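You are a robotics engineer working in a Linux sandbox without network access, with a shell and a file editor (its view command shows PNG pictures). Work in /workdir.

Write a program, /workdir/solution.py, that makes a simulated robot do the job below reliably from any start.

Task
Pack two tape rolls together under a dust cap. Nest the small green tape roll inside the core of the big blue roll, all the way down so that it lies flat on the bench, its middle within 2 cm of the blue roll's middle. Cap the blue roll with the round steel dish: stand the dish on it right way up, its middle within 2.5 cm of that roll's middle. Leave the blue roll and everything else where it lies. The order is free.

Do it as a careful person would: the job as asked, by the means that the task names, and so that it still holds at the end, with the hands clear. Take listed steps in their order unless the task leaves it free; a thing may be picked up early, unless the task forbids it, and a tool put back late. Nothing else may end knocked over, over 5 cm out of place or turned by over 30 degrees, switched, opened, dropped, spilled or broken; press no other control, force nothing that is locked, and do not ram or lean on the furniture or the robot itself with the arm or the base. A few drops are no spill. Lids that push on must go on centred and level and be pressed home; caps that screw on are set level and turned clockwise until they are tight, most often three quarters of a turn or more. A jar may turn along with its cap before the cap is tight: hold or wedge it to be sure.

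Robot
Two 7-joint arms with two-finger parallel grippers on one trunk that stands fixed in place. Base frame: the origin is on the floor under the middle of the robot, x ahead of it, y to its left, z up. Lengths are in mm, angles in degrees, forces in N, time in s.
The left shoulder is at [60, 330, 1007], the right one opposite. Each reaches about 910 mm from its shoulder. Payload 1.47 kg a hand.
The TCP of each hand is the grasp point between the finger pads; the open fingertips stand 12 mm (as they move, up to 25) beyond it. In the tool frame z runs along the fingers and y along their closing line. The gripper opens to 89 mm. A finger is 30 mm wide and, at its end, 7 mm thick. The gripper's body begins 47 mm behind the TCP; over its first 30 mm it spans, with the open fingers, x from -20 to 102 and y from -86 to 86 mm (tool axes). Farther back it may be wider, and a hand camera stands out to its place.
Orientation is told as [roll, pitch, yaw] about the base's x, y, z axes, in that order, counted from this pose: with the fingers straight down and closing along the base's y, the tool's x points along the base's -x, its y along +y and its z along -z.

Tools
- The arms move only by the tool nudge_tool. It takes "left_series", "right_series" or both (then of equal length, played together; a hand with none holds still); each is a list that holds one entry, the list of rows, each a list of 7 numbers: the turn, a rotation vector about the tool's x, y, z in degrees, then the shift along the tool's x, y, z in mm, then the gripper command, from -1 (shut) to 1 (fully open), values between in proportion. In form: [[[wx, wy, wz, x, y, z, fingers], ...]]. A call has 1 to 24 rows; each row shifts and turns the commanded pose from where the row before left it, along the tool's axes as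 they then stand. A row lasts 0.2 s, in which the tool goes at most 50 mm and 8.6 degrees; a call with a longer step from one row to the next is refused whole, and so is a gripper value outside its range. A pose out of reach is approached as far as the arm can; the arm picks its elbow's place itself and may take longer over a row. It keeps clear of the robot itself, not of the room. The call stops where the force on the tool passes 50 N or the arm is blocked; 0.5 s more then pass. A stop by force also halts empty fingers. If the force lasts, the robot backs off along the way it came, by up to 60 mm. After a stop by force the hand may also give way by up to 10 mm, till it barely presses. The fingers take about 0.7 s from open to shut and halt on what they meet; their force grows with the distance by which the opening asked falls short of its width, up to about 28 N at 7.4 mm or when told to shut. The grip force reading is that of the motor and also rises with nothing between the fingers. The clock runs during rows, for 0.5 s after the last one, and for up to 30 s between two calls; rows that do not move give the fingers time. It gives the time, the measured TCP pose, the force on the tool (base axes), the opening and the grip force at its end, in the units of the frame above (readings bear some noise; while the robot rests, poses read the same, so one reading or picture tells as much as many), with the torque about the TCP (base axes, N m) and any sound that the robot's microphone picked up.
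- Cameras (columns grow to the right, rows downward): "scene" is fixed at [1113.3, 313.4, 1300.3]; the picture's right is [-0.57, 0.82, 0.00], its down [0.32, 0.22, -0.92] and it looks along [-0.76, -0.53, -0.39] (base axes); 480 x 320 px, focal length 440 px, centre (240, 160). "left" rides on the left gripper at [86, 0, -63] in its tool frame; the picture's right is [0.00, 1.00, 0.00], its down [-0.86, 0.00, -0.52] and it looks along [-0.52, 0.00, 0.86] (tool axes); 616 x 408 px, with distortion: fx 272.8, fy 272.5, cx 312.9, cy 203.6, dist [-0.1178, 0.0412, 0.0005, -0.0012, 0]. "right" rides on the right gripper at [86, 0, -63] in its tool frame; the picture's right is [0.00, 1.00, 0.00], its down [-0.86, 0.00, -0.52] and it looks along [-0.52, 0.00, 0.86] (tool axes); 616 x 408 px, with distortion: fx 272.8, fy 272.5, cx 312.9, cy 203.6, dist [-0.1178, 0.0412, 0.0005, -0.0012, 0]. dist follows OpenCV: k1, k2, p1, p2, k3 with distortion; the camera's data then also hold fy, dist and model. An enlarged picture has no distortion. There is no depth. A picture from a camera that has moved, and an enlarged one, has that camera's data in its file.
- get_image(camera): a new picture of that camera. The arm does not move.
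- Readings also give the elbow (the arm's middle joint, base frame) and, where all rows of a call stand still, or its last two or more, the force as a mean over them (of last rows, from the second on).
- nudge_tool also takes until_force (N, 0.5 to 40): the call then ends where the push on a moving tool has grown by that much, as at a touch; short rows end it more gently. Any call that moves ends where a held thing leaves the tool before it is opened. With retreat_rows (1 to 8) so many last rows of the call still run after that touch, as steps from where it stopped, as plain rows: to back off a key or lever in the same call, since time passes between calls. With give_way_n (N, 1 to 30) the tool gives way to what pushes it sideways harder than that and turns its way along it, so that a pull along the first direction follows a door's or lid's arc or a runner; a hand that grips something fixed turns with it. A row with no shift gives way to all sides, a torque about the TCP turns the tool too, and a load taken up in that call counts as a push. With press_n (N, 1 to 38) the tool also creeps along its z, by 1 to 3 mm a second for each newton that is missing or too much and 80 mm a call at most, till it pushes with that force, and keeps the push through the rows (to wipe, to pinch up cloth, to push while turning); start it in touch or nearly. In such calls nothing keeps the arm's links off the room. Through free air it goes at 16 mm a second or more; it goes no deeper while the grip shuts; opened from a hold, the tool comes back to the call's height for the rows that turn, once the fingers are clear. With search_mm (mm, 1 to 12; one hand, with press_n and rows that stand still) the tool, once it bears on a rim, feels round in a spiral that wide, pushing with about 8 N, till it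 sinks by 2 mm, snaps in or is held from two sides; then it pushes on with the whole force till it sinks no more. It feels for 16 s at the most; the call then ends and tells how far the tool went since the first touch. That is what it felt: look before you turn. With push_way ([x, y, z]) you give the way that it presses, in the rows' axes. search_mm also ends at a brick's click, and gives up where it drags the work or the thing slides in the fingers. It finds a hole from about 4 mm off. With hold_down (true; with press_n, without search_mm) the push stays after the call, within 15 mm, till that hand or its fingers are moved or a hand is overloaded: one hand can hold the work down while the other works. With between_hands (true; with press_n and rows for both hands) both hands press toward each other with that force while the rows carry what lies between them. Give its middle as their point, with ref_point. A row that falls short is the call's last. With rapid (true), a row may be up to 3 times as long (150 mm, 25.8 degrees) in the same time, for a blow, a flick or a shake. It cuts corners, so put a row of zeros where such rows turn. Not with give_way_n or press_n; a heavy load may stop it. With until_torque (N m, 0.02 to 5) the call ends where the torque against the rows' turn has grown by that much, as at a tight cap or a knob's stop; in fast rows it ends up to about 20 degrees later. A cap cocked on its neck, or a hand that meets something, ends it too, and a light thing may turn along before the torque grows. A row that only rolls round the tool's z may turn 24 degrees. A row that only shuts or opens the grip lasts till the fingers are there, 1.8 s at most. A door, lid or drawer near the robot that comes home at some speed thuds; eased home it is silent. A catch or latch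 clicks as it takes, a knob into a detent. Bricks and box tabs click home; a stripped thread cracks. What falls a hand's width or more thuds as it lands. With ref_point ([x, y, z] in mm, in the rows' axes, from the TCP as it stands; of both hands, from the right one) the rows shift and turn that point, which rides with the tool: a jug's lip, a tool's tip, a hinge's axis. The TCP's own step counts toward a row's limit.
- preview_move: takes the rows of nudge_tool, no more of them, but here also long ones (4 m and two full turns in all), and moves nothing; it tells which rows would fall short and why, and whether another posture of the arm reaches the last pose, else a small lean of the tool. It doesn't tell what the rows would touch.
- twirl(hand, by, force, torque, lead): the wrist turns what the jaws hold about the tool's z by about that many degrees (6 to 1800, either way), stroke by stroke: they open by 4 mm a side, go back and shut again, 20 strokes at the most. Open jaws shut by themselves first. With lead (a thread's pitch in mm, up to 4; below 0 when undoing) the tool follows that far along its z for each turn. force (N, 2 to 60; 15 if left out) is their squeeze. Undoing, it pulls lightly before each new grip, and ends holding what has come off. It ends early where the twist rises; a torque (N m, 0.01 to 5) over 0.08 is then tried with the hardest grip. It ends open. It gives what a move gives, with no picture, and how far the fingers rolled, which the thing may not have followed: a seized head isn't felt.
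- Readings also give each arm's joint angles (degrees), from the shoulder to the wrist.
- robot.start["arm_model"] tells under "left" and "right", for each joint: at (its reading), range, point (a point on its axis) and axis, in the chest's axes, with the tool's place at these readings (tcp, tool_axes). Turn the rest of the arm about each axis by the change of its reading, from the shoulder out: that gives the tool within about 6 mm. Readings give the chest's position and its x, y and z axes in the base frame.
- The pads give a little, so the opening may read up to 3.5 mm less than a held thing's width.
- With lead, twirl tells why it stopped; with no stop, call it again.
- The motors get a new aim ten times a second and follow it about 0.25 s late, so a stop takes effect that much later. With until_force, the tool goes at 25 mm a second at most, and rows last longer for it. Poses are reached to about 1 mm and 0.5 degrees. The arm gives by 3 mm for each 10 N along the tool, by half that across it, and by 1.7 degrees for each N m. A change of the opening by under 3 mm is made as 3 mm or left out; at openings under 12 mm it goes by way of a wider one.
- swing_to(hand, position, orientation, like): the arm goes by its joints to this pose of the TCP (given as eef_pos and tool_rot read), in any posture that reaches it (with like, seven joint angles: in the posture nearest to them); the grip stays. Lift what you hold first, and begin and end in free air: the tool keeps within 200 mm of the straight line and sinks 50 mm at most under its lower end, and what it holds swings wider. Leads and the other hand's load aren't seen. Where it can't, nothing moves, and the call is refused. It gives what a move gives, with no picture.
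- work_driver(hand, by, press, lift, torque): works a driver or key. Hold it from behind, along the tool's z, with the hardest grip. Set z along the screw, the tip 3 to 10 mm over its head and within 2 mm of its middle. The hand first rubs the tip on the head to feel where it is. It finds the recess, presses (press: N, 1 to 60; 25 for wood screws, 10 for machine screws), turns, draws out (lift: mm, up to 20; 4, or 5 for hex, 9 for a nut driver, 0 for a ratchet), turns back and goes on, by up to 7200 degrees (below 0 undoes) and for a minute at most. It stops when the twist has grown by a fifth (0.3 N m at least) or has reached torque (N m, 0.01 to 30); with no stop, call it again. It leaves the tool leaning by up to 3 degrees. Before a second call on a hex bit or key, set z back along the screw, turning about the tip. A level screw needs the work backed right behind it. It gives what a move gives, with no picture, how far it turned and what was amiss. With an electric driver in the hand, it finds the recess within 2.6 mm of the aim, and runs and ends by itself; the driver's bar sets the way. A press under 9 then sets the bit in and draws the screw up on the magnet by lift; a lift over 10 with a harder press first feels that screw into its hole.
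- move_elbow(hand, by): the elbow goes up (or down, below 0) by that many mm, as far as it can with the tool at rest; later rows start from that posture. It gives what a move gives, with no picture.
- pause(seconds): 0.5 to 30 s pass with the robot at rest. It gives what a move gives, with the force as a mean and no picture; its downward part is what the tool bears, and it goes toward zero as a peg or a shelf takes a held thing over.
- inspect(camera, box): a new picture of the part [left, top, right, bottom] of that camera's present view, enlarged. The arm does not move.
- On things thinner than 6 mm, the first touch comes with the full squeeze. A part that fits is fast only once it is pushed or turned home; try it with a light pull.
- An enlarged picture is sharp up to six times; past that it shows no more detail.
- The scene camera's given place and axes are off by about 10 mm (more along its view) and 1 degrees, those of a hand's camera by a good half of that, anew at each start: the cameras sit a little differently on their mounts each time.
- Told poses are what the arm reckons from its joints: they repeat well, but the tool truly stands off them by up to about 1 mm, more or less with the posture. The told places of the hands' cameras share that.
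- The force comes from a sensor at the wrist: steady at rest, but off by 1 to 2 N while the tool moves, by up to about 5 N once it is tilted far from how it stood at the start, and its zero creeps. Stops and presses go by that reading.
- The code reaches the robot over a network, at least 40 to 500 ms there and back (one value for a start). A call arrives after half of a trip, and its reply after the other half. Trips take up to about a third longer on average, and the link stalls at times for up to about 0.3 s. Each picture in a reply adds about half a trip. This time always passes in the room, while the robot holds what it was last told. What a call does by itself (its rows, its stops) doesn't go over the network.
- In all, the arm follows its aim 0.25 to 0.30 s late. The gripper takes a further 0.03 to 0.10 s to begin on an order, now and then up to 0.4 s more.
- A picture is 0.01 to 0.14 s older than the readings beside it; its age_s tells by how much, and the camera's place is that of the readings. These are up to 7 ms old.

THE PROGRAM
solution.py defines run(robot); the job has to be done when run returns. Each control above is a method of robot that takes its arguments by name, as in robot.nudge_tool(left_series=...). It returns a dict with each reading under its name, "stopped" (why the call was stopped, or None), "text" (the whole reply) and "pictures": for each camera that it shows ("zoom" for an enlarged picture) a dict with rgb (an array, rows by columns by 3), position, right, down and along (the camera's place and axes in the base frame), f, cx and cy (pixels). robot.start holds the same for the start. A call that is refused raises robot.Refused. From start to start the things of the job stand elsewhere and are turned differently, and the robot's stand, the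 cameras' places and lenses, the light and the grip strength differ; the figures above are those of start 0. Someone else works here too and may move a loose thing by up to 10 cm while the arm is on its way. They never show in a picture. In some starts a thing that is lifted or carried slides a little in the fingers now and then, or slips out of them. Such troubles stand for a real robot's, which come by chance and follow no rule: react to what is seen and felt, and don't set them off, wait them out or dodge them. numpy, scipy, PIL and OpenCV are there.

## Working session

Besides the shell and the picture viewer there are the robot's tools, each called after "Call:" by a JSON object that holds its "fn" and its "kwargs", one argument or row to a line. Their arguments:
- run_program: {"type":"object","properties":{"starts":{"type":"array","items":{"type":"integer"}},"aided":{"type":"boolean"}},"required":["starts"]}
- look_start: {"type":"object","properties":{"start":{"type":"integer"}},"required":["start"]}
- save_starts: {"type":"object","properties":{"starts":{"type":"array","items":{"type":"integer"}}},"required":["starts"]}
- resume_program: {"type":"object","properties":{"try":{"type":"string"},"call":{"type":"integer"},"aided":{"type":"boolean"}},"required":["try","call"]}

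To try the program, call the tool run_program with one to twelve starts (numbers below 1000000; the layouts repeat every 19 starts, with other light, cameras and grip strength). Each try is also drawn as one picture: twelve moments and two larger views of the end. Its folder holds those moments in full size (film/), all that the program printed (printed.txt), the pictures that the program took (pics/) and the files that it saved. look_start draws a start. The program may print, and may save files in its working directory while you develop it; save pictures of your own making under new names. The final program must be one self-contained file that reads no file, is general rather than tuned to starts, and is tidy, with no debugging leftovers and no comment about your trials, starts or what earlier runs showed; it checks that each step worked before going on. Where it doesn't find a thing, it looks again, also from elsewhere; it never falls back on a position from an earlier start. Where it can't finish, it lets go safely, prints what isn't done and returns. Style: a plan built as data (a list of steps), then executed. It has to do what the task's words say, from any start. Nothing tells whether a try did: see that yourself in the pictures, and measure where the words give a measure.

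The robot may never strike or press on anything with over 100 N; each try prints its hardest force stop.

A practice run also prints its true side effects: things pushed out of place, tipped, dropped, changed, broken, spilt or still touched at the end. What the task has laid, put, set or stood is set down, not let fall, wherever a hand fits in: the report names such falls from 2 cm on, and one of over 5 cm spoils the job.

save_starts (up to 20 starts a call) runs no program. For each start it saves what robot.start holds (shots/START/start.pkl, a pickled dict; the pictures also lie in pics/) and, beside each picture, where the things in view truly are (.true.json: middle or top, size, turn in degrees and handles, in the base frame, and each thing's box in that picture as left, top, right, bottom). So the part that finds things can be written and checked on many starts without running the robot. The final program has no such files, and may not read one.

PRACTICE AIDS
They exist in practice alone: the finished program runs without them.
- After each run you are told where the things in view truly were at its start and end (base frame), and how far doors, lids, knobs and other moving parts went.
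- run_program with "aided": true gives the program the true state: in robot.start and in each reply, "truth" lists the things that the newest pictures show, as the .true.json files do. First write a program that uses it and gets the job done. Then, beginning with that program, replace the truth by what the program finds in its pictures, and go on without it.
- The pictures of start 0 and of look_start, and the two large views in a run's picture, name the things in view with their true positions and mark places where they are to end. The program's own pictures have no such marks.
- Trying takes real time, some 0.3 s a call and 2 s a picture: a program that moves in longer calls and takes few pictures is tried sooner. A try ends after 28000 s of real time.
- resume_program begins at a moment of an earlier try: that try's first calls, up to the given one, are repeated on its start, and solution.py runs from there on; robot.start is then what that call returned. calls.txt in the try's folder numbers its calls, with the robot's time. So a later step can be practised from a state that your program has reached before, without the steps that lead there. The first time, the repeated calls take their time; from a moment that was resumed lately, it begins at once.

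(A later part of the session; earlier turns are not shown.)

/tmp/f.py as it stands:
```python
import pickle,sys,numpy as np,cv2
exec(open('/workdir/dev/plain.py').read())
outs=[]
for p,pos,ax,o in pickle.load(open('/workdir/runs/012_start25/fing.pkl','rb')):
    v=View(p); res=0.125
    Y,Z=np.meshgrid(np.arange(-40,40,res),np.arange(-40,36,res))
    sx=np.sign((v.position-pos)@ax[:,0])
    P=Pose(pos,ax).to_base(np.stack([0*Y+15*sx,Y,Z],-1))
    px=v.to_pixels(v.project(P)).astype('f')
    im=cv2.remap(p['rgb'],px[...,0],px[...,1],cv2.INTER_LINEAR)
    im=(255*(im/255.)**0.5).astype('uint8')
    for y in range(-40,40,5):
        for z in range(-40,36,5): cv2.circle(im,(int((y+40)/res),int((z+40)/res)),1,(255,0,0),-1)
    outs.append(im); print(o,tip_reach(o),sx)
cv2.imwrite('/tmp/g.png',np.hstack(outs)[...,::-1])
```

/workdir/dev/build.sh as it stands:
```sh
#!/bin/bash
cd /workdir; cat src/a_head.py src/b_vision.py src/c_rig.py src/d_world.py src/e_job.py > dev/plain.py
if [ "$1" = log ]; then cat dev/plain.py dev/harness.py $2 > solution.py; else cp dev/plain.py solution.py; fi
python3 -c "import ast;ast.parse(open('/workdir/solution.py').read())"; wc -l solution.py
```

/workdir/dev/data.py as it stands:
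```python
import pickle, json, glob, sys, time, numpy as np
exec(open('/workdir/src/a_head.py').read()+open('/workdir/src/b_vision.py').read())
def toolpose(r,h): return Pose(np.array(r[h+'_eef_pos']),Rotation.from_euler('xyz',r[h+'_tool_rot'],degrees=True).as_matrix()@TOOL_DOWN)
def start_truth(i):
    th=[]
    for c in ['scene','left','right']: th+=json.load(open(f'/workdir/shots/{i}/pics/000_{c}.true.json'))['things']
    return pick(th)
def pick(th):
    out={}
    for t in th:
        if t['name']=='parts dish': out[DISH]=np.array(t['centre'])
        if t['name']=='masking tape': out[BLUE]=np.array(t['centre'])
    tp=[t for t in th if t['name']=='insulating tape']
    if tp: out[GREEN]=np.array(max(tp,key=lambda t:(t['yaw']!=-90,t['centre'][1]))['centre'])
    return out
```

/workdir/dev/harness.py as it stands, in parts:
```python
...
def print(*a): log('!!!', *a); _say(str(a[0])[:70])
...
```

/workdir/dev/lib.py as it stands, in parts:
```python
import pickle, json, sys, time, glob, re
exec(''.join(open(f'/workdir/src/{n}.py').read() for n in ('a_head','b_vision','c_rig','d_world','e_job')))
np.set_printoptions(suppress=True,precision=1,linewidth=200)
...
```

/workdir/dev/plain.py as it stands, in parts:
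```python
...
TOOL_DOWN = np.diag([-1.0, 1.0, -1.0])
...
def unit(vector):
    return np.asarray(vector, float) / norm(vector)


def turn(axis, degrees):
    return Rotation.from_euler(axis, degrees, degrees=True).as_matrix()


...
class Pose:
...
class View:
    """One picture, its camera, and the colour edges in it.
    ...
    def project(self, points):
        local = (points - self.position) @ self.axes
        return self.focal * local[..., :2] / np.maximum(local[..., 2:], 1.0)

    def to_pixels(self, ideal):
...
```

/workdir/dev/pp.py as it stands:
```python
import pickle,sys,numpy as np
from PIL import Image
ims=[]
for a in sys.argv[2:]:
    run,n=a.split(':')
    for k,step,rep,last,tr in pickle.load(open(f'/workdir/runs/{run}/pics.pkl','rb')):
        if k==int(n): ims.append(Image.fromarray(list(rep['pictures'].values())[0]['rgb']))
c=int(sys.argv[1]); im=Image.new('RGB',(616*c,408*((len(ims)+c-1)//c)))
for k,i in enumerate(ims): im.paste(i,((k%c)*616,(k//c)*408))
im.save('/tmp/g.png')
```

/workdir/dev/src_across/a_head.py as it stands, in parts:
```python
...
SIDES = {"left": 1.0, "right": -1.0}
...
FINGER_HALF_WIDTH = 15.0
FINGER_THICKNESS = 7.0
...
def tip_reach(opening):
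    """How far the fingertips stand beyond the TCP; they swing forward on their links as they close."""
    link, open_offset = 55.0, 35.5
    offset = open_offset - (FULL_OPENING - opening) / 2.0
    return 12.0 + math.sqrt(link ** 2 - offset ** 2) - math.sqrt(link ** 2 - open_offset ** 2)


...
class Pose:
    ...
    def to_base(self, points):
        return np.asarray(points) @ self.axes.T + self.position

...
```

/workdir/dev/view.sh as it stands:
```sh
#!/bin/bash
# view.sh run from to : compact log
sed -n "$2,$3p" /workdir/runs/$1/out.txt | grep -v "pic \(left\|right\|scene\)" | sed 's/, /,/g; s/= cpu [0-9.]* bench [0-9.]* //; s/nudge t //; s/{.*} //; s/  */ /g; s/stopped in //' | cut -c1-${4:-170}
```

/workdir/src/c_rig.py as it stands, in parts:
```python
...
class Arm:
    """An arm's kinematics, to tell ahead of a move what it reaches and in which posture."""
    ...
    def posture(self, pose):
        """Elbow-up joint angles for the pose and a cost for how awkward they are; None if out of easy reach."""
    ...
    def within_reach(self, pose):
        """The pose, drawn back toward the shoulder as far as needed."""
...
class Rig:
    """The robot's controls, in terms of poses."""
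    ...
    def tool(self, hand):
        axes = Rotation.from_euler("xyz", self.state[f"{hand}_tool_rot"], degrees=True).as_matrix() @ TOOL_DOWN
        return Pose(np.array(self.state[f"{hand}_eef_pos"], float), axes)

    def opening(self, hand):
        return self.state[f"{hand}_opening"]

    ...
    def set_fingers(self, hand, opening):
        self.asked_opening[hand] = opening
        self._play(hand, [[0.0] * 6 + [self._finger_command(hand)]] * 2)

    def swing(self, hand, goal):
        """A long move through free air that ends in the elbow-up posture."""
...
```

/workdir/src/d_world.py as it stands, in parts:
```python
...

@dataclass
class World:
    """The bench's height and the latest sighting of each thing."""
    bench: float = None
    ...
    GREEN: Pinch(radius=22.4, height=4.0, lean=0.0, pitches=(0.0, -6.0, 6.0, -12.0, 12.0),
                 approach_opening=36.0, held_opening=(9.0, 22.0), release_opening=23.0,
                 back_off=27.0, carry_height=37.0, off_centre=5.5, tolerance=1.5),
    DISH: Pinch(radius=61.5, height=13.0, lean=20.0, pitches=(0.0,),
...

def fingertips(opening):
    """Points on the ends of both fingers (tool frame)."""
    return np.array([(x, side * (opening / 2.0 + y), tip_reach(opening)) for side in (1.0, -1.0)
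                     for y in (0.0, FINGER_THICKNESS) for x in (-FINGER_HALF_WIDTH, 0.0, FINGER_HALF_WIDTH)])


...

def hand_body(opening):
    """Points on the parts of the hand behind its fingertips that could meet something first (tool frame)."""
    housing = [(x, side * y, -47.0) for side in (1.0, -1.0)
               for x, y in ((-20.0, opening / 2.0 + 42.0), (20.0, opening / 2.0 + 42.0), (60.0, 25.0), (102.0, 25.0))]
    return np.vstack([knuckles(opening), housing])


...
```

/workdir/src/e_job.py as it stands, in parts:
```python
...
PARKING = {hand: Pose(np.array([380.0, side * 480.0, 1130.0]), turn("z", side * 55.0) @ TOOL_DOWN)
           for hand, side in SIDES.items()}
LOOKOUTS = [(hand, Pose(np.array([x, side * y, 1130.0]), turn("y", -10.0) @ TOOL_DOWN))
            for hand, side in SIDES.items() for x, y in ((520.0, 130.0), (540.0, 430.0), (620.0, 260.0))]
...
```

```bash
cd /workdir; nproc; sed -i 's/o+=.*+.*for s in pl if s.action is make_room)/o+=" "+"".join(s.transfer.hand[0]+("*" if s.transfer.spot is not None else "")+(lambda g:"" if s.transfer.kind is DISH or not g else "(%d)"%round(math.degrees(math.acos(-g.grip.axes[2,2]))) if g.grip.axes[2,2]>-0.999 else "")(choose_grasp(job.rig.arms[s.transfer.hand],w,s.transfer.kind,s.transfer.spot)) for s in pl if s.action is make_room)/' dev/off2.py; time (seq 0 18 | xargs -P 4 -n 5 python3 dev/off2.py | sort -n)
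```

```text
2Traceback (most recent call last):
  File "/workdir/dev/off2.py", line 19, in <module>
    try: pl=make_plan(job.rig.arms,w); o+=" "+"".join(s.transfer.hand[0]+("*" if s.transfer.spot is not None else "")+(lambda g:"" if s.transfer.kind is DISH or not g else "(%d)"%round(math.degrees(math.acos(-g.grip.axes[2,2]))) if g.grip.axes[2,2]>-0.999 else "")(choose_grasp(job.rig.arms[s.transfer.hand],w,s.transfer.kind,s.transfer.spot)) for s in pl if s.action is make_room)
            ~~~~~~~~~^^^^^^^^^^^^^^^^
  File "<string>", line 1203, in make_plan
  File "<string>", line 1191, in steps_to_blue
  File "<string>", line 1184, in transfer_aside
StepFailed: no hand can bring the green roll to the blue roll

During handling of the above exception, another exception occurred:

Traceback (most recent call last):
  File "/workdir/dev/off2.py", line 20, in <module>
    except StepFailed as e: o+=f' FAIL({k.name} {p.round()} {e})'
                                        ^
NameError: name 'k' is not defined
Traceback (most recent call last):
  File "/workdir/dev/off2.py", line 19, in <module>
    try: pl=make_plan(job.rig.arms,w); o+=" "+"".join(s.transfer.hand[0]+("*" if s.transfer.spot is not None else "")+(lambda g:"" if s.transfer.kind is DISH or not g else "(%d)"%round(math.degrees(math.acos(-g.grip.axes[2,2]))) if g.grip.axes[2,2]>-0.999 else "")(choose_grasp(job.rig.arms[s.transfer.hand],w,s.transfer.kind,s.transfer.spot)) for s in pl if s.action is make_room)
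            ~~~~~~~~~^^^^^^^^^^^^^^^^
  File "<string>", line 1203, in make_plan
  File "<string>", line 1191, in steps_to_blue
  File "<string>", line 1184, in transfer_aside
StepFailed: no hand can bring the green roll to the blue roll

During handling of the above exception, another exception occurred:

Traceback (most recent call last):
  File "/workdir/dev/off2.py", line 20, in <module>
    except StepFailed as e: o+=f' FAIL({k.name} {p.round()} {e})'
                                        ^
NameError: name 'k' is not defined
Traceback (most recent call last):
  File "/workdir/dev/off2.py", line 19, in <module>
    try: pl=make_plan(job.rig.arms,w); o+=" "+"".join(s.transfer.hand[0]+("*" if s.transfer.spot is not None else "")+(lambda g:"" if s.transfer.kind is DISH or not g else "(%d)"%round(math.degrees(math.acos(-g.grip.axes[2,2]))) if g.grip.axes[2,2]>-0.999 else "")(choose_grasp(job.rig.arms[s.transfer.hand],w,s.transfer.kind,s.transfer.spot)) for s in pl if s.action is make_room)
            ~~~~~~~~~^^^^^^^^^^^^^^^^
  File "<string>", line 1203, in make_plan
  File "<string>", line 1191, in steps_to_blue
  File "<string>", line 1184, in transfer_aside
StepFailed: no hand can bring the green roll to the blue roll

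During handling of the above exception, another exception occurred:

Traceback (most recent call last):
  File "/workdir/dev/off2.py", line 20, in <module>
    except StepFailed as e: o+=f' FAIL({k.name} {p.round()} {e})'
                                        ^
NameError: name 'k' is not defined
Traceback (most recent call last):
  File "/workdir/dev/off2.py", line 19, in <module>
    try: pl=make_plan(job.rig.arms,w); o+=" "+"".join(s.transfer.hand[0]+("*" if s.transfer.spot is not None else "")+(lambda g:"" if s.transfer.kind is DISH or not g else "(%d)"%round(math.degrees(math.acos(-g.grip.axes[2,2]))) if g.grip.axes[2,2]>-0.999 else "")(choose_grasp(job.rig.arms[s.transfer.hand],w,s.transfer.kind,s.transfer.spot)) for s in pl if s.action is make_room)
            ~~~~~~~~~^^^^^^^^^^^^^^^^
  File "<string>", line 1203, in make_plan
  File "<string>", line 1191, in steps_to_blue
  File "<string>", line 1184, in transfer_aside
StepFailed: no hand can bring the green roll to the blue roll

During handling of the above exception, another exception occurred:

Traceback (most recent call last):
  File "/workdir/dev/off2.py", line 20, in <module>
    except StepFailed as e: o+=f' FAIL({k.name} {p.round()} {e})'
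                                        ^
NameError: name 'k' is not defined

real	1m7.796s
user	2m13.190s
sys	0m0.876s
```

Call:
{"fn": "run_program", "kwargs": {
  "starts": [25,27],
  "aided": true
}}

```text
start 25: the program ran to its end; ended at 125 s after 43 calls; force stops 0; side effects: none; picture: runs/013_start25/film.png
truly, at the start (base frame, mm): insulating tape middle [559.0, -114.0, 869.0], turned 25.0 degrees; bench front top [620.0, 175.0, 860.0], turned -90.0 degrees; parts dish middle [593.0, 388.0, 881.0], turned -70.0 degrees; masking tape middle [531.0, 31.0, 872.0], turned -90.0 degrees; insulating tape middle [660.0, -133.0, 869.0], turned -90.0 degrees
truly, at the end (base frame, mm): insulating tape middle [559.0, -114.0, 869.0], turned 25.0 degrees; bench front top [620.0, 175.0, 860.0], turned -90.0 degrees; parts dish middle [593.0, 388.0, 881.0], turned -70.0 degrees; masking tape middle [531.0, 31.0, 872.0], turned -90.0 degrees
truly, parts that move: transmitter switch turns from -12 (shut) to 12 (open) degrees: -12 at the start, -12 to -12 on the way, -12 at the end
Setback: no hand can bring the green roll to the blue roll.
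Setback: no hand can bring the green roll to the blue roll.
Setback: no posture reaches the place.
Setback: no posture reaches the place.
Setback: no posture reaches the place.
Setback: no posture reaches the place.
Setback: no posture reaches the place.
Not done: the green roll is not nested in the blue roll.
Not done: the dish does not cap the blue roll.

start 27: the program ran to its end; ended at 156 s after 43 calls; force stops 0; side effects: none; picture: runs/013_start27/film.png
truly, at the start (base frame, mm): insulating tape middle [538.0, -252.0, 869.0], turned 103.0 degrees; bench front top [520.0, 175.0, 860.0], turned -90.0 degrees; parts dish middle [509.0, 141.0, 881.0], turned -64.0 degrees; masking tape middle [446.0, -71.0, 872.0], turned -90.0 degrees; insulating tape middle [452.0, -300.0, 869.0], turned -90.0 degrees
truly, at the end (base frame, mm): insulating tape middle [538.0, -252.0, 869.0], turned 103.0 degrees; bench front top [520.0, 175.0, 860.0], turned -90.0 degrees; parts dish middle [509.0, 141.0, 881.0], turned -64.0 degrees; masking tape middle [446.0, -71.0, 872.0], turned -90.0 degrees; insulating tape middle [452.0, -300.0, 869.0], turned -90.0 degrees; bench scale tare button middle [689.0, -620.0, 879.0], slid to -0.0 (shut 0.0, open 2.0); battery plug middle [716.0, 376.0, 894.0], turned -90.0 degrees; servo horn middle [719.0, -362.0, 901.0], turned to 20.0 degrees (shut -62.0, open 62.0); flight battery middle [716.0, 412.0, 876.0], turned -90.0 degrees; test servo lead middle [714.0, -432.0, 861.0]; black test servo middle [715.0, -350.0, 879.0], turned -90.0 degrees
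truly, parts that move: bench scale tare button slides from 0 (shut) to 2 (open) mm: -0 at the start, -0 to -0 on the way, -0 at the end; servo horn turns from -62 (shut) to 62 (open) degrees: 20 at the start, 20 to 20 on the way, 20 at the end; transmitter switch turns from -12 (shut) to 12 (open) degrees: -12 at the start, -12 to -12 on the way, -12 at the end; flap lever turns from -25 (shut) to 25 (open) degrees: -25 at the start, -25 to -25 on the way, -25 at the end; vice jaw slides from 0 (shut) to 80 (open) mm: 0 at the start, 0 to 0 on the way, 0 at the end
Setback: no hand can bring the green roll to the blue roll.
Setback: no hand can bring the green roll to the blue roll.
Setback: no posture reaches the place.
Setback: no posture reaches the place.
Setback: no posture reaches the place.
Setback: no posture reaches the place.
Setback: no posture reaches the place.
Not done: the green roll is not nested in the blue roll.
Not done: the dish does not cap the blue roll.
```

```bash
cd /workdir; cat > dev/exp.py <<'EOF'

def run(robot):
    rig = Rig(robot); out = []
    v = View(robot.start['pictures']['scene'])
    rig.swing('left', PARKING['left'])
    p = np.array([600.0, -330.0, 1100.0]); d = unit(v.position - p)
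    yaw = math.degrees(math.atan2(d[1], d[0])); pitch = math.degrees(math.asin(d[2]))
    rig.swing('right', Pose(p, turn('z', yaw) @ turn('y', -pitch * 0.7) @ TOOL_DOWN))
    for o in (20.0, 0.0):
        rig.set_fingers('right', o)
        c = v.to_pixels(v.project(rig.tool('right').position[None] + [0, 0, 5]))[0]
        r = robot.inspect(camera='scene', box=[int(c[0] - 54), int(c[1] - 36), int(c[0] + 54), int(c[1] + 36)])
        out.append((r['pictures']['zoom'], rig.tool('right').position, rig.tool('right').axes, rig.opening('right')))
    pickle.dump(out, open('fing.pkl', 'wb'))
EOF
dev/build.sh log dev/exp.py
cat > /tmp/l.py <<'EOF'
exec(open('/workdir/dev/lib.py').read())
st=pickle.load(open('/workdir/shots/6/start.pkl','rb'))
for h,p in LOOKOUTS:
    a=Arm(st,h)
    try: print(h,p.position,a.within_reach(p).position.round(),a.posture(a.within_reach(p)))
    except StepFailed as e: print(h,p.position,e)
EOF
python3 /tmp/l.py
```

```text
1299 solution.py
left [ 520.  130. 1130.] [ 520.  130. 1130.] (array([  25.5,   -2.2,    0. ,   95.3,   -4.4,   77.9, -153.9]), 0.0)
left [ 540.  430. 1130.] [ 227.  365. 1130.] (array([-15.9, -65.6,   0. , 136.7,   2.8,  99.3, 164.7]), 0.0)
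left [ 620.  260. 1130.] no posture reaches the place
right [ 520. -130. 1130.] [ 520. -130. 1130.] (array([  25.5,   -2.2,    0. ,   95.3,   -4.4,   77.9, -154. ]), 0.0)
right [ 540. -430. 1130.] [ 227. -365. 1130.] (array([-15.9, -65.6,   0. , 136.7,   2.8,  99.3, 164.7]), 0.0)
right [ 620. -260. 1130.] no posture reaches the place
```

Call:
{"fn": "run_program", "kwargs": {
  "starts": [25],
  "aided": true
}}

```text
start 25: the program ran to its end; ended at 7 s after 6 calls; force stops 0; side effects: none; picture: runs/014_start25/film.png
truly, at the start (base frame, mm): insulating tape middle [559.0, -114.0, 869.0], turned 25.0 degrees; bench front top [620.0, 175.0, 860.0], turned -90.0 degrees; parts dish middle [593.0, 388.0, 881.0], turned -70.0 degrees; masking tape middle [531.0, 31.0, 872.0], turned -90.0 degrees; insulating tape middle [660.0, -133.0, 869.0], turned -90.0 degrees
truly, at the end (base frame, mm): insulating tape middle [559.0, -114.0, 869.0], turned 25.0 degrees; bench front top [620.0, 175.0, 860.0], turned -90.0 degrees; parts dish middle [593.0, 388.0, 881.0], turned -70.0 degrees; masking tape middle [531.0, 31.0, 872.0], turned -90.0 degrees; servo horn middle [819.0, -362.0, 901.0], turned to 20.0 degrees (shut -62.0, open 62.0); insulating tape middle [660.0, -133.0, 869.0], turned -90.0 degrees; black test servo middle [815.0, -350.0, 879.0], turned -90.0 degrees; aileron trim knob middle [832.0, -205.0, 910.0], turned to -0.0 degrees (shut -90.0, open 90.0); test servo lead middle [814.0, -432.0, 861.0]; aileron stick middle [892.0, -196.0, 925.0], turned to 0.0 degrees (shut 0.0, open 25.0); transmitter switch middle [829.0, -95.0, 905.0], turned to -12.0 degrees (shut -12.0, open 12.0); test servo plug middle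 [883.0, -425.0, 861.0], turned -37.0 degrees; tester knob middle [923.0, -352.0, 894.0], turned to -0.0 degrees (shut -120.0, open 120.0); tester switch middle [923.0, -321.0, 889.0], turned to -12.0 degrees (shut -12.0, open 12.0); radio transmitter middle [886.0, -150.0, 885.0], turned -90.0 degrees; flap lever middle [879.0, -104.0, 922.0], turned to -25.0 degrees (shut -25.0, open 25.0)
truly, parts that move: servo horn turns from -62 (shut) to 62 (open) degrees: 20 at the start, 20 to 20 on the way, 20 at the end; aileron trim knob turns from -90 (shut) to 90 (open) degrees: -0 at the start, -0 to -0 on the way, -0 at the end; aileron stick turns from 0 (shut) to 25 (open) degrees: 0 at the start, 0 to 0 on the way, 0 at the end; transmitter switch turns from -12 (shut) to 12 (open) degrees: -12 at the start, -12 to -12 on the way, -12 at the end; tester knob turns from -120 (shut) to 120 (open) degrees: -0 at the start, -0 to -0 on the way, -0 at the end; tester switch turns from -12 (shut) to 12 (open) degrees: -12 at the start, -12 to -12 on the way, -12 at the end; flap lever turns from -25 (shut) to 25 (open) degrees: -25 at the start, -25 to -25 on the way, -25 at the end
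```

```bash
cd /workdir; sed -i 's/012_start25/014_start25/; s/0\*Y+15\*sx/0*Y+7*sx/' /tmp/f.py; python3 /tmp/f.py
```

```text
19.7 24.9828672199136 -1.0
0.0 24.26620480470129 -1.0
```

View /tmp/g.png

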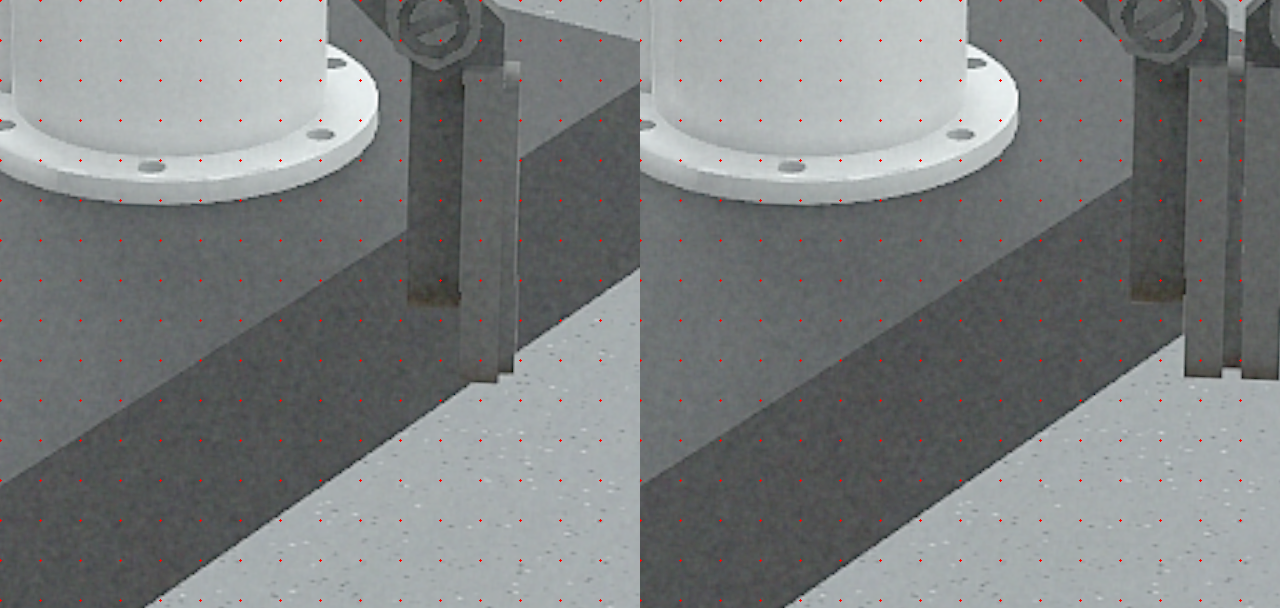

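```bash
cd /workdir; cat > /tmp/ed.py <<'EOF'
def sub(path, old, new, count=1):
    s=open(path).read(); assert old in s, (path, old); open(path,'w').write(s.replace(old,new) if count==0 else s.replace(old,new,count))
def cut(path, first, last, new=''):
    s=open(path).read(); i=s.index(first); j=s.index(last,i) if last else len(s); open(path,'w').write(s[:i]+new+s[j:])
A,V,R,W,J=('/workdir/src/'+n for n in ('a_head.py','b_vision.py','c_rig.py','d_world.py','e_job.py'))
EOF
python3 - <<'EOF'
exec(open('/tmp/ed.py').read())
cut(W,'def fingertips(opening)','def hand_body','''def finger_points(opening, profile):
    """Points on both fingers (tool frame), for a profile of (half width, way out from the pad, way back from the tip)."""
    return np.array([(edge * half_width, side * (opening / 2.0 + out), tip_reach(opening) - back)
                     for half_width, out, back in profile for side in (1.0, -1.0) for edge in (-1.0, 0.0, 1.0)])


def fingertips(opening):
    """The ends of the fingers and of the ribs on their backs."""
    return finger_points(opening, ((FINGER_HALF_WIDTH, 0.0, 0.0), (FINGER_HALF_WIDTH, FINGER_THICKNESS, 0.0),
                                   (7.5, 13.0, 9.0)))


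def knuckles(opening):
    return finger_points(opening, ((FINGER_HALF_WIDTH, 16.0, 39.0), (FINGER_HALF_WIDTH, 28.0, 42.0)))


def lowest(tool, opening):
    return float(tool.to_base(fingertips(opening))[:, 2].min())


''')
sub(W,'off_centre=5.5, tolerance=1.5','off_centre=7.0, tolerance=1.2')
sub(W,'release_opening=23.0','release_opening=21.0')
cut(J,'LOOKOUTS = ','\n\n@dataclass','''LOOKOUTS = [(hand, Pose(np.array([x, side * y, 1130.0]), turn("z", side * heading) @ TOOL_DOWN))
            for x, y, heading in ((470.0, 90.0, 5.0), (470.0, 400.0, 40.0), (570.0, 250.0, 20.0))
            for hand, side in SIDES.items()]
''')
EOF
dev/build.sh log; python3 /tmp/l.py; sed -i "s/FAIL({k.name} {p.round()} {e})/FAIL({trial} {e})/" dev/off2.py;  time (seq 0 18 | xargs -P 2 -n 10 python3 dev/off2.py | sort -n)
```

```text
1291 solution.py
left [ 470.   90. 1130.] [ 470.   90. 1130.] (array([  30.4,    0.7,    0. ,   89.3,   -0. ,   90. , -144.6]), 0.0)
right [ 470.  -90. 1130.] [ 470.  -90. 1130.] (array([  30.4,    0.8,    0. ,   89.3,    0. ,   90. , -144.7]), 0.0)
left [ 470.  400. 1130.] [ 470.  400. 1130.] (array([  -9.7,  -10.9,    0. ,  101.9,   -0. ,   89.1, -149.7]), 0.0)
right [ 470. -400. 1130.] [ 470. -400. 1130.] (array([  -9.7,  -10.9,    0. ,  101.8,    0. ,   89.1, -149.7]), 0.0)
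left [ 570.  250. 1130.] [ 570.  250. 1130.] (array([   8.9,    9.5,    0. ,   78.5,   -0. ,   92. , -151.1]), 0.0)
right [ 570. -250. 1130.] [ 570. -250. 1130.] (array([   8.9,    9.6,    0. ,   78.4,    0. ,   92. , -151.1]), 0.0)
0  rr rr rl rr rr rr rr
1  rr rr rr rr rl rr rr
2  rl rl ll rl rl rl rl
3  rr rr rr rr rr rr lr
4  rl rl rl ll rl rl ll
5  rr rl r(12)r rr rr r*lr rr
6  ll ll ll rl ll rl rl
7  rr rl rr rr rr rr rr
8  rl rr rr ll rl rr rl
9  ll ll ll ll ll ll ll
10  rl rl rl rl rr rl rl
11  ll lr lr rl lr l(12)l ll
12  ll ll rl rl ll rl rl
13  rl rr rl rl rl rl rl
14  rl rr rl rl rl rl rl
15  rr rr r(6)r rr rl rr rr
16  rr rl rr rr rl rr rr
17  rl rl rl rl rl rl rl
18  rr rl rr rr rl rr rr
real	3m41.877s
user	6m37.070s
sys	0m1.834s
```

Call:
{"fn": "run_program", "kwargs": {
  "starts": [25,27,20],
  "aided": true
}}

```text
start 25: the program ran to its end; ended at 210 s after 174 calls; force stops 0; side effects: insulating tape is still touched; picture: runs/015_start25/film.png
truly, at the start (base frame, mm): insulating tape middle [559.0, -114.0, 869.0], turned 25.0 degrees; bench front top [620.0, 175.0, 860.0], turned -90.0 degrees; parts dish middle [593.0, 388.0, 881.0], turned -70.0 degrees; masking tape middle [531.0, 31.0, 872.0], turned -90.0 degrees; insulating tape middle [660.0, -133.0, 869.0], turned -90.0 degrees
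truly, at the end (base frame, mm): insulating tape middle [397.0, 470.0, 1110.0], turned 53.0 degrees; bench front top [620.0, 175.0, 860.0], turned -90.0 degrees; parts dish middle [593.0, 388.0, 881.0], turned -70.0 degrees; masking tape middle [530.0, 31.0, 872.0], turned -91.0 degrees
truly, parts that move: transmitter switch turns from -12 (shut) to 12 (open) degrees: -12 at the start, -12 to -12 on the way, -12 at the end; aileron trim knob turns from -90 (shut) to 90 (open) degrees: -0 at the start, -0 to -0 on the way, -0 at the end; flap lever turns from -25 (shut) to 25 (open) degrees: -25 at the start, -25 to -25 on the way, -25 at the end; aileron stick turns from 0 (shut) to 25 (open) degrees: 0 at the start, 0 to 0 on the way, 0 at the end; servo horn turns from -62 (shut) to 62 (open) degrees: 20 at the start, 20 to 20 on the way, 20 at the end; tester switch turns from -12 (shut) to 12 (open) degrees: -12 at the start, -12 to -12 on the way, -12 at the end; tester knob turns from -120 (shut) to 120 (open) degrees: -0 at the start, -0 to -0 on the way, -0 at the end
Setback: the green roll does not lie as it should.
Setback: not found: green roll.
Setback: not found: green roll.
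Setback: not found: green roll.
Setback: not found: green roll.
Setback: not found: green roll.
Setback: not found: green roll.
Setback: not found: green roll.
Not done: the green roll is not nested in the blue roll.
Not done: the dish does not cap the blue roll.

start 27: the program ran to its end; ended at 324 s after 188 calls; force stops 0; side effects: insulating tape is still touched; picture: runs/015_start27/film.png
truly, at the start (base frame, mm): insulating tape middle [538.0, -252.0, 869.0], turned 103.0 degrees; bench front top [520.0, 175.0, 860.0], turned -90.0 degrees; parts dish middle [509.0, 141.0, 881.0], turned -64.0 degrees; masking tape middle [446.0, -71.0, 872.0], turned -90.0 degrees; insulating tape middle [452.0, -300.0, 869.0], turned -90.0 degrees
truly, at the end (base frame, mm): insulating tape middle [363.0, -492.0, 1111.0], turned 103.0 degrees; bench front top [520.0, 175.0, 860.0], turned -90.0 degrees; parts dish middle [509.0, 141.0, 881.0], turned -64.0 degrees; masking tape middle [446.0, -71.0, 872.0], turned -91.0 degrees; insulating tape middle [452.0, -300.0, 869.0], turned -90.0 degrees; bench scale tare button middle [689.0, -620.0, 879.0], slid to -0.0 (shut 0.0, open 2.0); battery plug middle [716.0, 376.0, 894.0], turned -90.0 degrees; servo horn middle [719.0, -362.0, 901.0], turned to 20.0 degrees (shut -62.0, open 62.0); flight battery middle [716.0, 412.0, 876.0], turned -90.0 degrees; test servo lead middle [714.0, -432.0, 861.0]; black test servo middle [715.0, -350.0, 879.0], turned -90.0 degrees; vice jaw middle [399.0, -880.0, 930.0], slid to 0.0 (shut 0.0, open 80.0)
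truly, parts that move: aileron trim knob turns from -90 (shut) to 90 (open) degrees: -0 at the start, -0 to -0 on the way, -0 at the end; servo horn turns from -62 (shut) to 62 (open) degrees: 20 at the start, 20 to 20 on the way, 20 at the end; transmitter switch turns from -12 (shut) to 12 (open) degrees: -12 at the start, -12 to -12 on the way, -12 at the end; aileron stick turns from 0 (shut) to 25 (open) degrees: 0 at the start, 0 to 0 on the way, 0 at the end; flap lever turns from -25 (shut) to 25 (open) degrees: -25 at the start, -25 to -25 on the way, -25 at the end; tester switch turns from -12 (shut) to 12 (open) degrees: -12 at the start, -12 to -12 on the way, -12 at the end; tester knob turns from -120 (shut) to 120 (open) degrees: -0 at the start, -0 to -0 on the way, -0 at the end; bench scale tare button slides from 0 (shut) to 2 (open) mm: -0 at the start, -0 to -0 on the way, -0 at the end
Setback: the green roll does not show where it should.
Setback: the green roll does not lie as it should.
Setback: not found: green roll.
Setback: not found: green roll.
Setback: not found: green roll.
Setback: not found: green roll.
Setback: not found: green roll.
Setback: not found: green roll.
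Setback: not found: green roll.
Not done: the green roll is not nested in the blue roll.
Not done: the dish does not cap the blue roll.

start 20: the program ran to its end; ended at 257 s after 175 calls; force stops 0; side effects: insulating tape is still touched; picture: runs/015_start20/film.png
truly, at the start (base frame, mm): insulating tape middle [603.0, -143.0, 869.0], turned -132.0 degrees; bench front top [520.0, 225.0, 860.0], turned -90.0 degrees; parts dish middle [515.0, 295.0, 881.0], turned 10.0 degrees; masking tape middle [493.0, -8.0, 872.0], turned -90.0 degrees; vice jaw middle [399.0, -830.0, 930.0], slid to 0.0 (shut 0.0, open 80.0); vice screw bar middle [325.0, -830.0, 906.0], turned to 0.0 degrees (shut 0.0, open -200.0); flux brush middle [688.0, -665.0, 864.0], turned 90.0 degrees; bench scale tare button middle [689.0, -570.0, 879.0], slid to -0.0 (shut 0.0, open 2.0); soldering iron middle [777.0, -760.0, 903.0], turned -90.0 degrees; green splitter board middle [750.0, -660.0, 867.0], turned -90.0 degrees; iron stand middle [775.0, -760.0, 886.0], turned -90.0 degrees; solder reel middle [745.0, -848.0, 872.0], turned -70.0 degrees; bench scale middle [775.0, -515.0, 869.0], turned -90.0 degrees; black battery lead middle [748.0, 316.0, 871.0]; red battery lead middle [751.0, 323.0, 871.0]; flight controller middle [763.0, 312.0, 869.0], turned 46.0 degrees
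truly, at the end (base frame, mm): insulating tape middle [365.0, -490.0, 1110.0], turned -152.0 degrees; bench front top [520.0, 225.0, 860.0], turned -90.0 degrees; parts dish middle [515.0, 295.0, 881.0], turned 10.0 degrees; masking tape middle [493.0, -8.0, 872.0], turned -90.0 degrees; insulating tape middle [560.0, -294.0, 869.0], turned -90.0 degrees; vice jaw middle [399.0, -830.0, 930.0], slid to 0.0 (shut 0.0, open 80.0); bench scale tare button middle [689.0, -570.0, 879.0], slid to -0.0 (shut 0.0, open 2.0); battery plug middle [716.0, 426.0, 894.0], turned -90.0 degrees; vice screw bar middle [325.0, -830.0, 906.0], turned to 0.0 degrees (shut 0.0, open -200.0); flight battery middle [716.0, 462.0, 876.0], turned -90.0 degrees; test servo lead middle [714.0, -382.0, 861.0]; servo horn middle [719.0, -312.0, 901.0], turned to 20.0 degrees (shut -62.0, open 62.0); flux brush middle [688.0, -665.0, 864.0], turned 90.0 degrees
truly, parts that move: vice jaw slides from 0 (shut) to 80 (open) mm: 0 at the start, 0 to 0 on the way, 0 at the end; vice screw bar turns from 0 (shut) to -200 (open) degrees: 0 at the start, 0 to 0 on the way, 0 at the end; bench scale tare button slides from 0 (shut) to 2 (open) mm: -0 at the start, -0 to -0 on the way, -0 at the end; aileron trim knob turns from -90 (shut) to 90 (open) degrees: -0 at the start, -0 to -0 on the way, -0 at the end; aileron stick turns from 0 (shut) to 25 (open) degrees: 0 at the start, 0 to 0 on the way, 0 at the end; flap lever turns from -25 (shut) to 25 (open) degrees: -25 at the start, -25 to -25 on the way, -25 at the end; servo horn turns from -62 (shut) to 62 (open) degrees: 20 at the start, 20 to 20 on the way, 20 at the end; tester switch turns from -12 (shut) to 12 (open) degrees: -12 at the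 start, -12 to -12 on the way, -12 at the end
Setback: the green roll did not come down where it should.
Setback: not found: green roll.
Setback: not found: green roll.
Setback: not found: green roll.
Setback: not found: green roll.
Setback: not found: green roll.
Setback: not found: green roll.
Setback: not found: green roll.
Not done: the green roll is not nested in the blue roll.
Not done: the dish does not cap the blue roll.
```

```bash
cd /workdir; dev/view.sh 015_start25 1 60 175 | sed -n 8,42p | sed 's/s\[593,388,881\]//; s/| s [^|]*|/|/'; echo; dev/view.sh 015_start20 1 70 175 | sed -n 15,46p | sed 's/s\[515,295,881\]//; s/| s [^|]*|/|/'; grep -n "pic" runs/015_start25/out.txt | head -12 | tr '\n' ' '
```

```text
 6 8.6 l [549.2,-93.8,1018.3] [0,0,30] F [0.0,-0.1,-0.1] o 36.4 0.1  b[531,31,872] g[559,-114,869] 
 | b [-0.7 1. 0.3] t0 s0.88 | g [-1. 1.4 0.3] t0 s0.94 (np.float64(0.1),0.0)
> hover left green roll
 8 11.0 l [547.0,-93.3,916.2] [0,0,30] F [0.1,0.0,0.8] o 36.4 0.1  b[531,31,872] g[559,-114,869] 
 | b [-0.7 1. 0.3] t0 s0.88 | g [-1.8 0.2 0.3] t0 s0.89
> descend left green roll
 10 13.8 l [545.6,-93.8,884.2] [0,0,30] F [0.3,0.1,0.7] o 36.4 0.1  b[531,31,872] g[559,-114,869] ["row 10 (left hand): TOUCH; the commanded pose now lies on the
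 11 14.8 l [546.7,-94.5,889.1] [0,0,30] F [0.0,0.1,-0.2] o 36.4 0.0  b[531,31,872] g[559,-114,869] 
 | b [-0.7 1. 0.5] t0 s0.88 | g [-2.5 -0.3 0.5] t0 s0.89
> close left green roll
 13 16.1 l [546.7,-94.5,889.4] [0,0,30] F [0.0,0.3,0.1] o 21.1 22.7  b[531,31,872] g[557,-112,870] 
 | b [-0.7 1. 0.5] t0 s0.88 | g [-0.5 -2.3 -0.5] t0 s0.89
> lift left green roll
 14 17.3 l [546.2,-94.9,925.3] [0,0,30] F [0.2,0.1,-0.7] o 21.1 22.7  b[531,31,872] g[557,-112,906] 
 | b [-0.7 1. 0.5] t0 s0.88 | g [-0. 0.8 -3. ] t0 s0.81
> carry left green roll
 16 18.7 l [537.2,-46.7,929.3] [0,0,30] F [0.2,-0.2,-0.3] o 21.1 22.7  b[531,31,872] g[548,-64,910] 
 | b [-0.8 0. 0.5] t0 s0.60 | g [ 0.1 0.7 -3.2] t0 s0.88
> align left green roll
 18 20.9 l [523.7,42.7,928.7] [0,0,30] F [-0.4,-0.4,-0.9] o 20.7 22.9  b[531,31,872] g[534,25,909] 
 | b [-1.9 0.2 0.5] t0 s0.67 | g [-0.3 0.5 -2.5] t0 s0.83
> lower left green roll
 20 24.3 l [523.8,41.8,889.4] [0,0,30] F [0.0,0.0,0.5] o 20.7 23.2  b[531,31,872] g[534,24,870] ["row 13 (left hand): TOUCH; the commanded pose now lies on the r
 | b [-1.9 -0.5 0.5] t0 s0.88 | g [-0.2 0.6 -2.9] t0 s0.00
> release left green roll
 22 26.0 l [523.7,41.8,889.3] [0,0,30] F [-0.3,0.4,0.0] o 21.8 0.5  b[530,31,872] g[534,24,869] 
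 23 27.2 l [523.2,41.6,916.0] [0,0,30] F [-0.3,-0.1,-0.5] o 21.8 0.4  b[530,31,872] g[534,24,896] 
 | b [-0.9 -0.5 0.5] t0 s0.88 | g [ -0.2 0.6 -28.9] t0 s0.00
> confirm left green roll
 | b [-1.7 0.4 0.5] t0 s0.69 | g [-1.2 0.3 -1.5] t0 s0.76
!!! Setback: the green roll does not lie as it should.
> let_go
 26 29.7 l [523.5,41.7,943.7] [0,0,30] F [-0.2,-0.1,-0.8] o 21.8 0.6  b[530,31,872] g[534,24,924] 
 27 31.1 l [523.8,42.3,1034.7] [0,0,30] F [-0.1,0.3,-0.7] o 21.1 1.0  b[530,31,872] g[534,25,1015]/1 
 | b [-1.7 0.4 0.5] t0 s0.69 | g [ -1.2 -0.7 -120.5] t0 s0.76

 11 23.9 r [614.7,-124.7,888.9] [0,0,-30] F [0.0,0.1,0.0] o 36.0 0.1  b[493,-8,872] g[603,-143,869] 
 | b [ 1.4 -0.3 0.8] t0 s1.00 | g [-0.2 -0.1 0.8] t0 s0.88
> close right green roll
 13 25.5 r [615.0,-124.9,889.0] [0,0,-30] F [0.1,0.0,0.4] o 20.9 28.0  b[493,-8,872] g[605,-141,870] 
 | b [ 1.4 -0.3 0.8] t0 s1.00 | g [-2.2 -2.1 -0.2] t0 s0.88
> lift right green roll
 14 26.8 r [614.2,-124.5,926.4] [0,0,-30] F [0.1,0.0,-0.7] o 20.9 28.1  b[493,-8,872] g[604,-140,907] 
 | b [ 1.4 -0.3 0.8] t0 s1.00 | g [ 1.3 -2. -2.3] t0 s0.81
> carry right green roll
 16 28.6 r [566.0,-65.9,928.3] [0,0,-30] F [-0.1,0.0,-0.8] o 20.9 28.2  b[493,-8,872] g[556,-82,909] 
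 | b [ 1.4 -2.2 0.8] t0 s0.50 | g [ 1.2 -1.7 -1.8] t0 s0.78
> align right green roll
 18 31.3 r [499.7,2.0,928.6] [0,0,-30] F [0.0,0.2,-0.6] o 20.9 27.2  b[493,-8,872] g[489,-14,909] 
 | b [ 0.4 -0.5 0.8] t0 s0.65 | g [ 1.2 -1.2 -2.3] t0 s0.78
> lower right green roll
 20 33.6 r [500.7,1.5,913.8] [0,0,-30] F [0.0,-0.3,0.1] o 20.9 28.4  b[493,-8,872] g[490,-15,894] ["row 6 (right hand): TOUCH; the commanded pose now lies on the
 | b [ 0.4 -0.5 0.8] t0 s0.65 | g [ 1.2 -0.7 -2.1] t0 s0.00
!!! Setback: the green roll did not come down where it should.
> let_go
 22 35.9 r [500.4,1.4,926.7] [0,0,-30] F [0.2,0.0,-0.5] o 20.9 27.9  b[493,-8,872] g[490,-15,907] 
 23 38.4 r [614.5,-125.0,925.2] [0,0,-30] F [0.1,0.2,-0.4] o 20.9 27.7  b[493,-8,872] g[604,-141,906] 
 24 41.4 r [615.4,-124.5,889.2] [0,0,-30] F [0.2,-0.1,0.5] o 20.9 27.5  b[493,-8,872] g[605,-141,870] ["row 10 (right hand): TOUCH; the commanded pose now lies o
 25 43.0 r [614.6,-125.2,889.0] [0,0,-30] F [0.0,0.1,-0.1] o 21.6 0.9  b[493,-8,872] g[604,-141,869] 
 26 44.3 r [615.0,-124.7,915.6] [0,0,-30] F [0.0,-0.3,-0.4] o 21.6 0.8  b[493,-8,872] g[605,-141,896] 
 27 46.0 r [614.7,-124.5,1036.5] [0,0,-30] F [0.7,-0.3,-0.5] o 21.6 1.2  b[493,-8,872] g[605,-140,1017] 
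 | b [ 0.4 -0.5 0.8] t0 s0.65 | g [-113.8 124.3 -125.1] t0 s0.00
> survey
 31 swing t 53.1 r [379.6,-480.2,1130.0] [0,0,-55] F [0.0,-0.2,-0.3] o 21.6 1.2  b[493,-8,872] g[364,-491,1110] 
 32 swing t 55.0 l [469.5,88.9,1130.1] [0,0,5] F [-0.1,0.0,0.6] o 88.7 0.0  b[493,-8,872] g[364,-491,1110] 
 34 swing t 57.6 l [378.8,480.7,1130.3] [0,0,55] F [-0.4,0.4,0.1] o 88.7 0.1  b[493,-8,872] g[364,-490,1110] 
 35 swing t 60.3 r [469.8,-91.6,1129.8] [0,0,-5] F [-0.1,0.0,-0.4] o 21.6 0.7  b[493,-8,872] g[468,-110,1110] 
 37 swing t 63.5 r [381.2,-479.6,1130.3] [0,0,-55] F [0.0,0.0,-0.5] o 21.6 1.8  b[493,-8,872] g[365,-490,1111] 
2:   1 pic left 3:   2 pic right 4:   3 pic scene 12:   7 pic left 16:   9 pic left 21:   12 pic left 28:   15 pic left 32:   17 pic left 36:   19 pic left 40:   21 pic left 47:   24 pic left 55:   28 pic left 
```

```bash
cd /workdir; cat > /tmp/e.py <<'EOF'
import re,glob,numpy as np,math
E={'hover':[], 'descend':[], 'align':[]}
for d in sorted(glob.glob('/workdir/runs/0*_start*/out.txt')):
    if int(d.split('/')[-2][:3])<7: continue
    step='';yaw=0
    for l in open(d):
        if l.startswith('>'): step=l[2:].strip()
        m=re.search(r'\] \[(-?\d+), (-?\d+), (-?\d+)\] F',l)
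        if m: yaw=math.radians(int(m.group(3)))
        if l.startswith('   =') and 'green' in step and step.split()[0] in E:
            g=re.search(r'\| g \[(.*?)\]',l); b=re.search(r'\| b \[(.*?)\]',l)
            e=np.array(g.group(1).split(),float)
            if step.startswith('align'): e-=np.array(b.group(1).split(),float)
            c,s=math.cos(yaw),math.sin(yaw)
            if np.abs(e).max()<7: E[step.split()[0]].append((c*e[0]+s*e[1],-s*e[0]+c*e[1],e[2]))
for k,v in E.items():
    v=np.array(v); print(k,len(v),'mean',v.mean(0).round(2),'sd',v.std(0).round(2)); print('  fwd',np.sort(v[:,0]).round(1)[[0,1,2,3,-4,-3,-2,-1]],'side',np.sort(v[:,1]).round(1)[[0,1,2,-3,-2,-1]])
EOF
python3 /tmp/e.py; python3 dev/pp.py 2 015_start25:9 015_start25:12 015_start25:19 015_start25:21; dev/view.sh 015_start27 1 30 175 | sed -n 7,22p | sed 's/s\[509,141,881\]//; s/| s [^|]*|/|/'
```

```text
hover 39 mean [-0.6  -0.03 -0.16] sd [0.97 0.62 0.9 ]
  fwd [-3.1 -2.6 -2.3 -2.1  0.5  0.7  1.   1.3] side [-1.  -0.9 -0.9  1.1  1.2  1.5]
descend 33 mean [-1.63 -0.13  0.67] sd [0.98 0.49 0.33]
  fwd [-3.2 -3.  -2.9 -2.8 -0.2 -0.1  0.1  0.6] side [-1.  -0.8 -0.8  0.6  0.6  1. ]
align 27 mean [ 1.17  0.02 -2.09] sd [0.62 0.4  0.52]
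  fwd [-0.1 -0.1  0.4  0.6  1.7  1.7  1.8  3. ] side [-0.7 -0.6 -0.6  0.5  0.6  0.7]
 5 swing t 10.4 r [559.7,-234.5,1015.4] [0,0,-45] F [0.1,-0.4,0.3] o 88.8 0.0  b[446,-71,872] g[538,-252,869] 
 6 12.1 r [559.3,-234.7,1015.3] [0,0,-45] F [-0.1,0.0,0.7] o 35.5 0.1  b[446,-71,872] g[538,-252,869] 
 | b [-2.3 2.4 -0.6] t0 s1.00 | g [ 1.2 -1. -0.6] t0 s0.94 (np.float64(0.3),0.0)
> hover right green roll
 8 15.3 r [555.2,-237.1,915.0] [0,0,-45] F [0.2,0.1,0.5] o 35.5 0.1  b[446,-71,872] g[557,-297,870] 
 | b [-2.3 2.4 -0.6] t0 s1.00 | g [-36.8 85. -0.6] t0 s0.94
!!! Setback: the green roll does not show where it should.
> let_go
 11 23.4 r [555.4,-237.2,942.6] [0,0,-45] F [0.0,0.0,-0.1] o 35.5 0.0  b[446,-71,872] g[576,-338,869] 
 12 25.2 r [555.1,-237.0,1033.0] [0,0,-45] F [0.0,-0.1,-0.2] o 35.5 0.0  b[446,-71,872] g[576,-338,869] 
 | b [-2.3 2.4 -0.6] t0 s1.00 | g [-36.8 85. -0.6] t0 s0.94
> survey
 | b [-2.3 2.4 -0.6] t0 s1.00 | g [ 1.5 -0.5 -0.6] t0 s0.85
> make_room right green roll
 | b [-2.3 2.4 -0.6] t0 s1.00 | g [ 1.5 -0.5 -0.6] t0 s0.85
> approach right green roll
```

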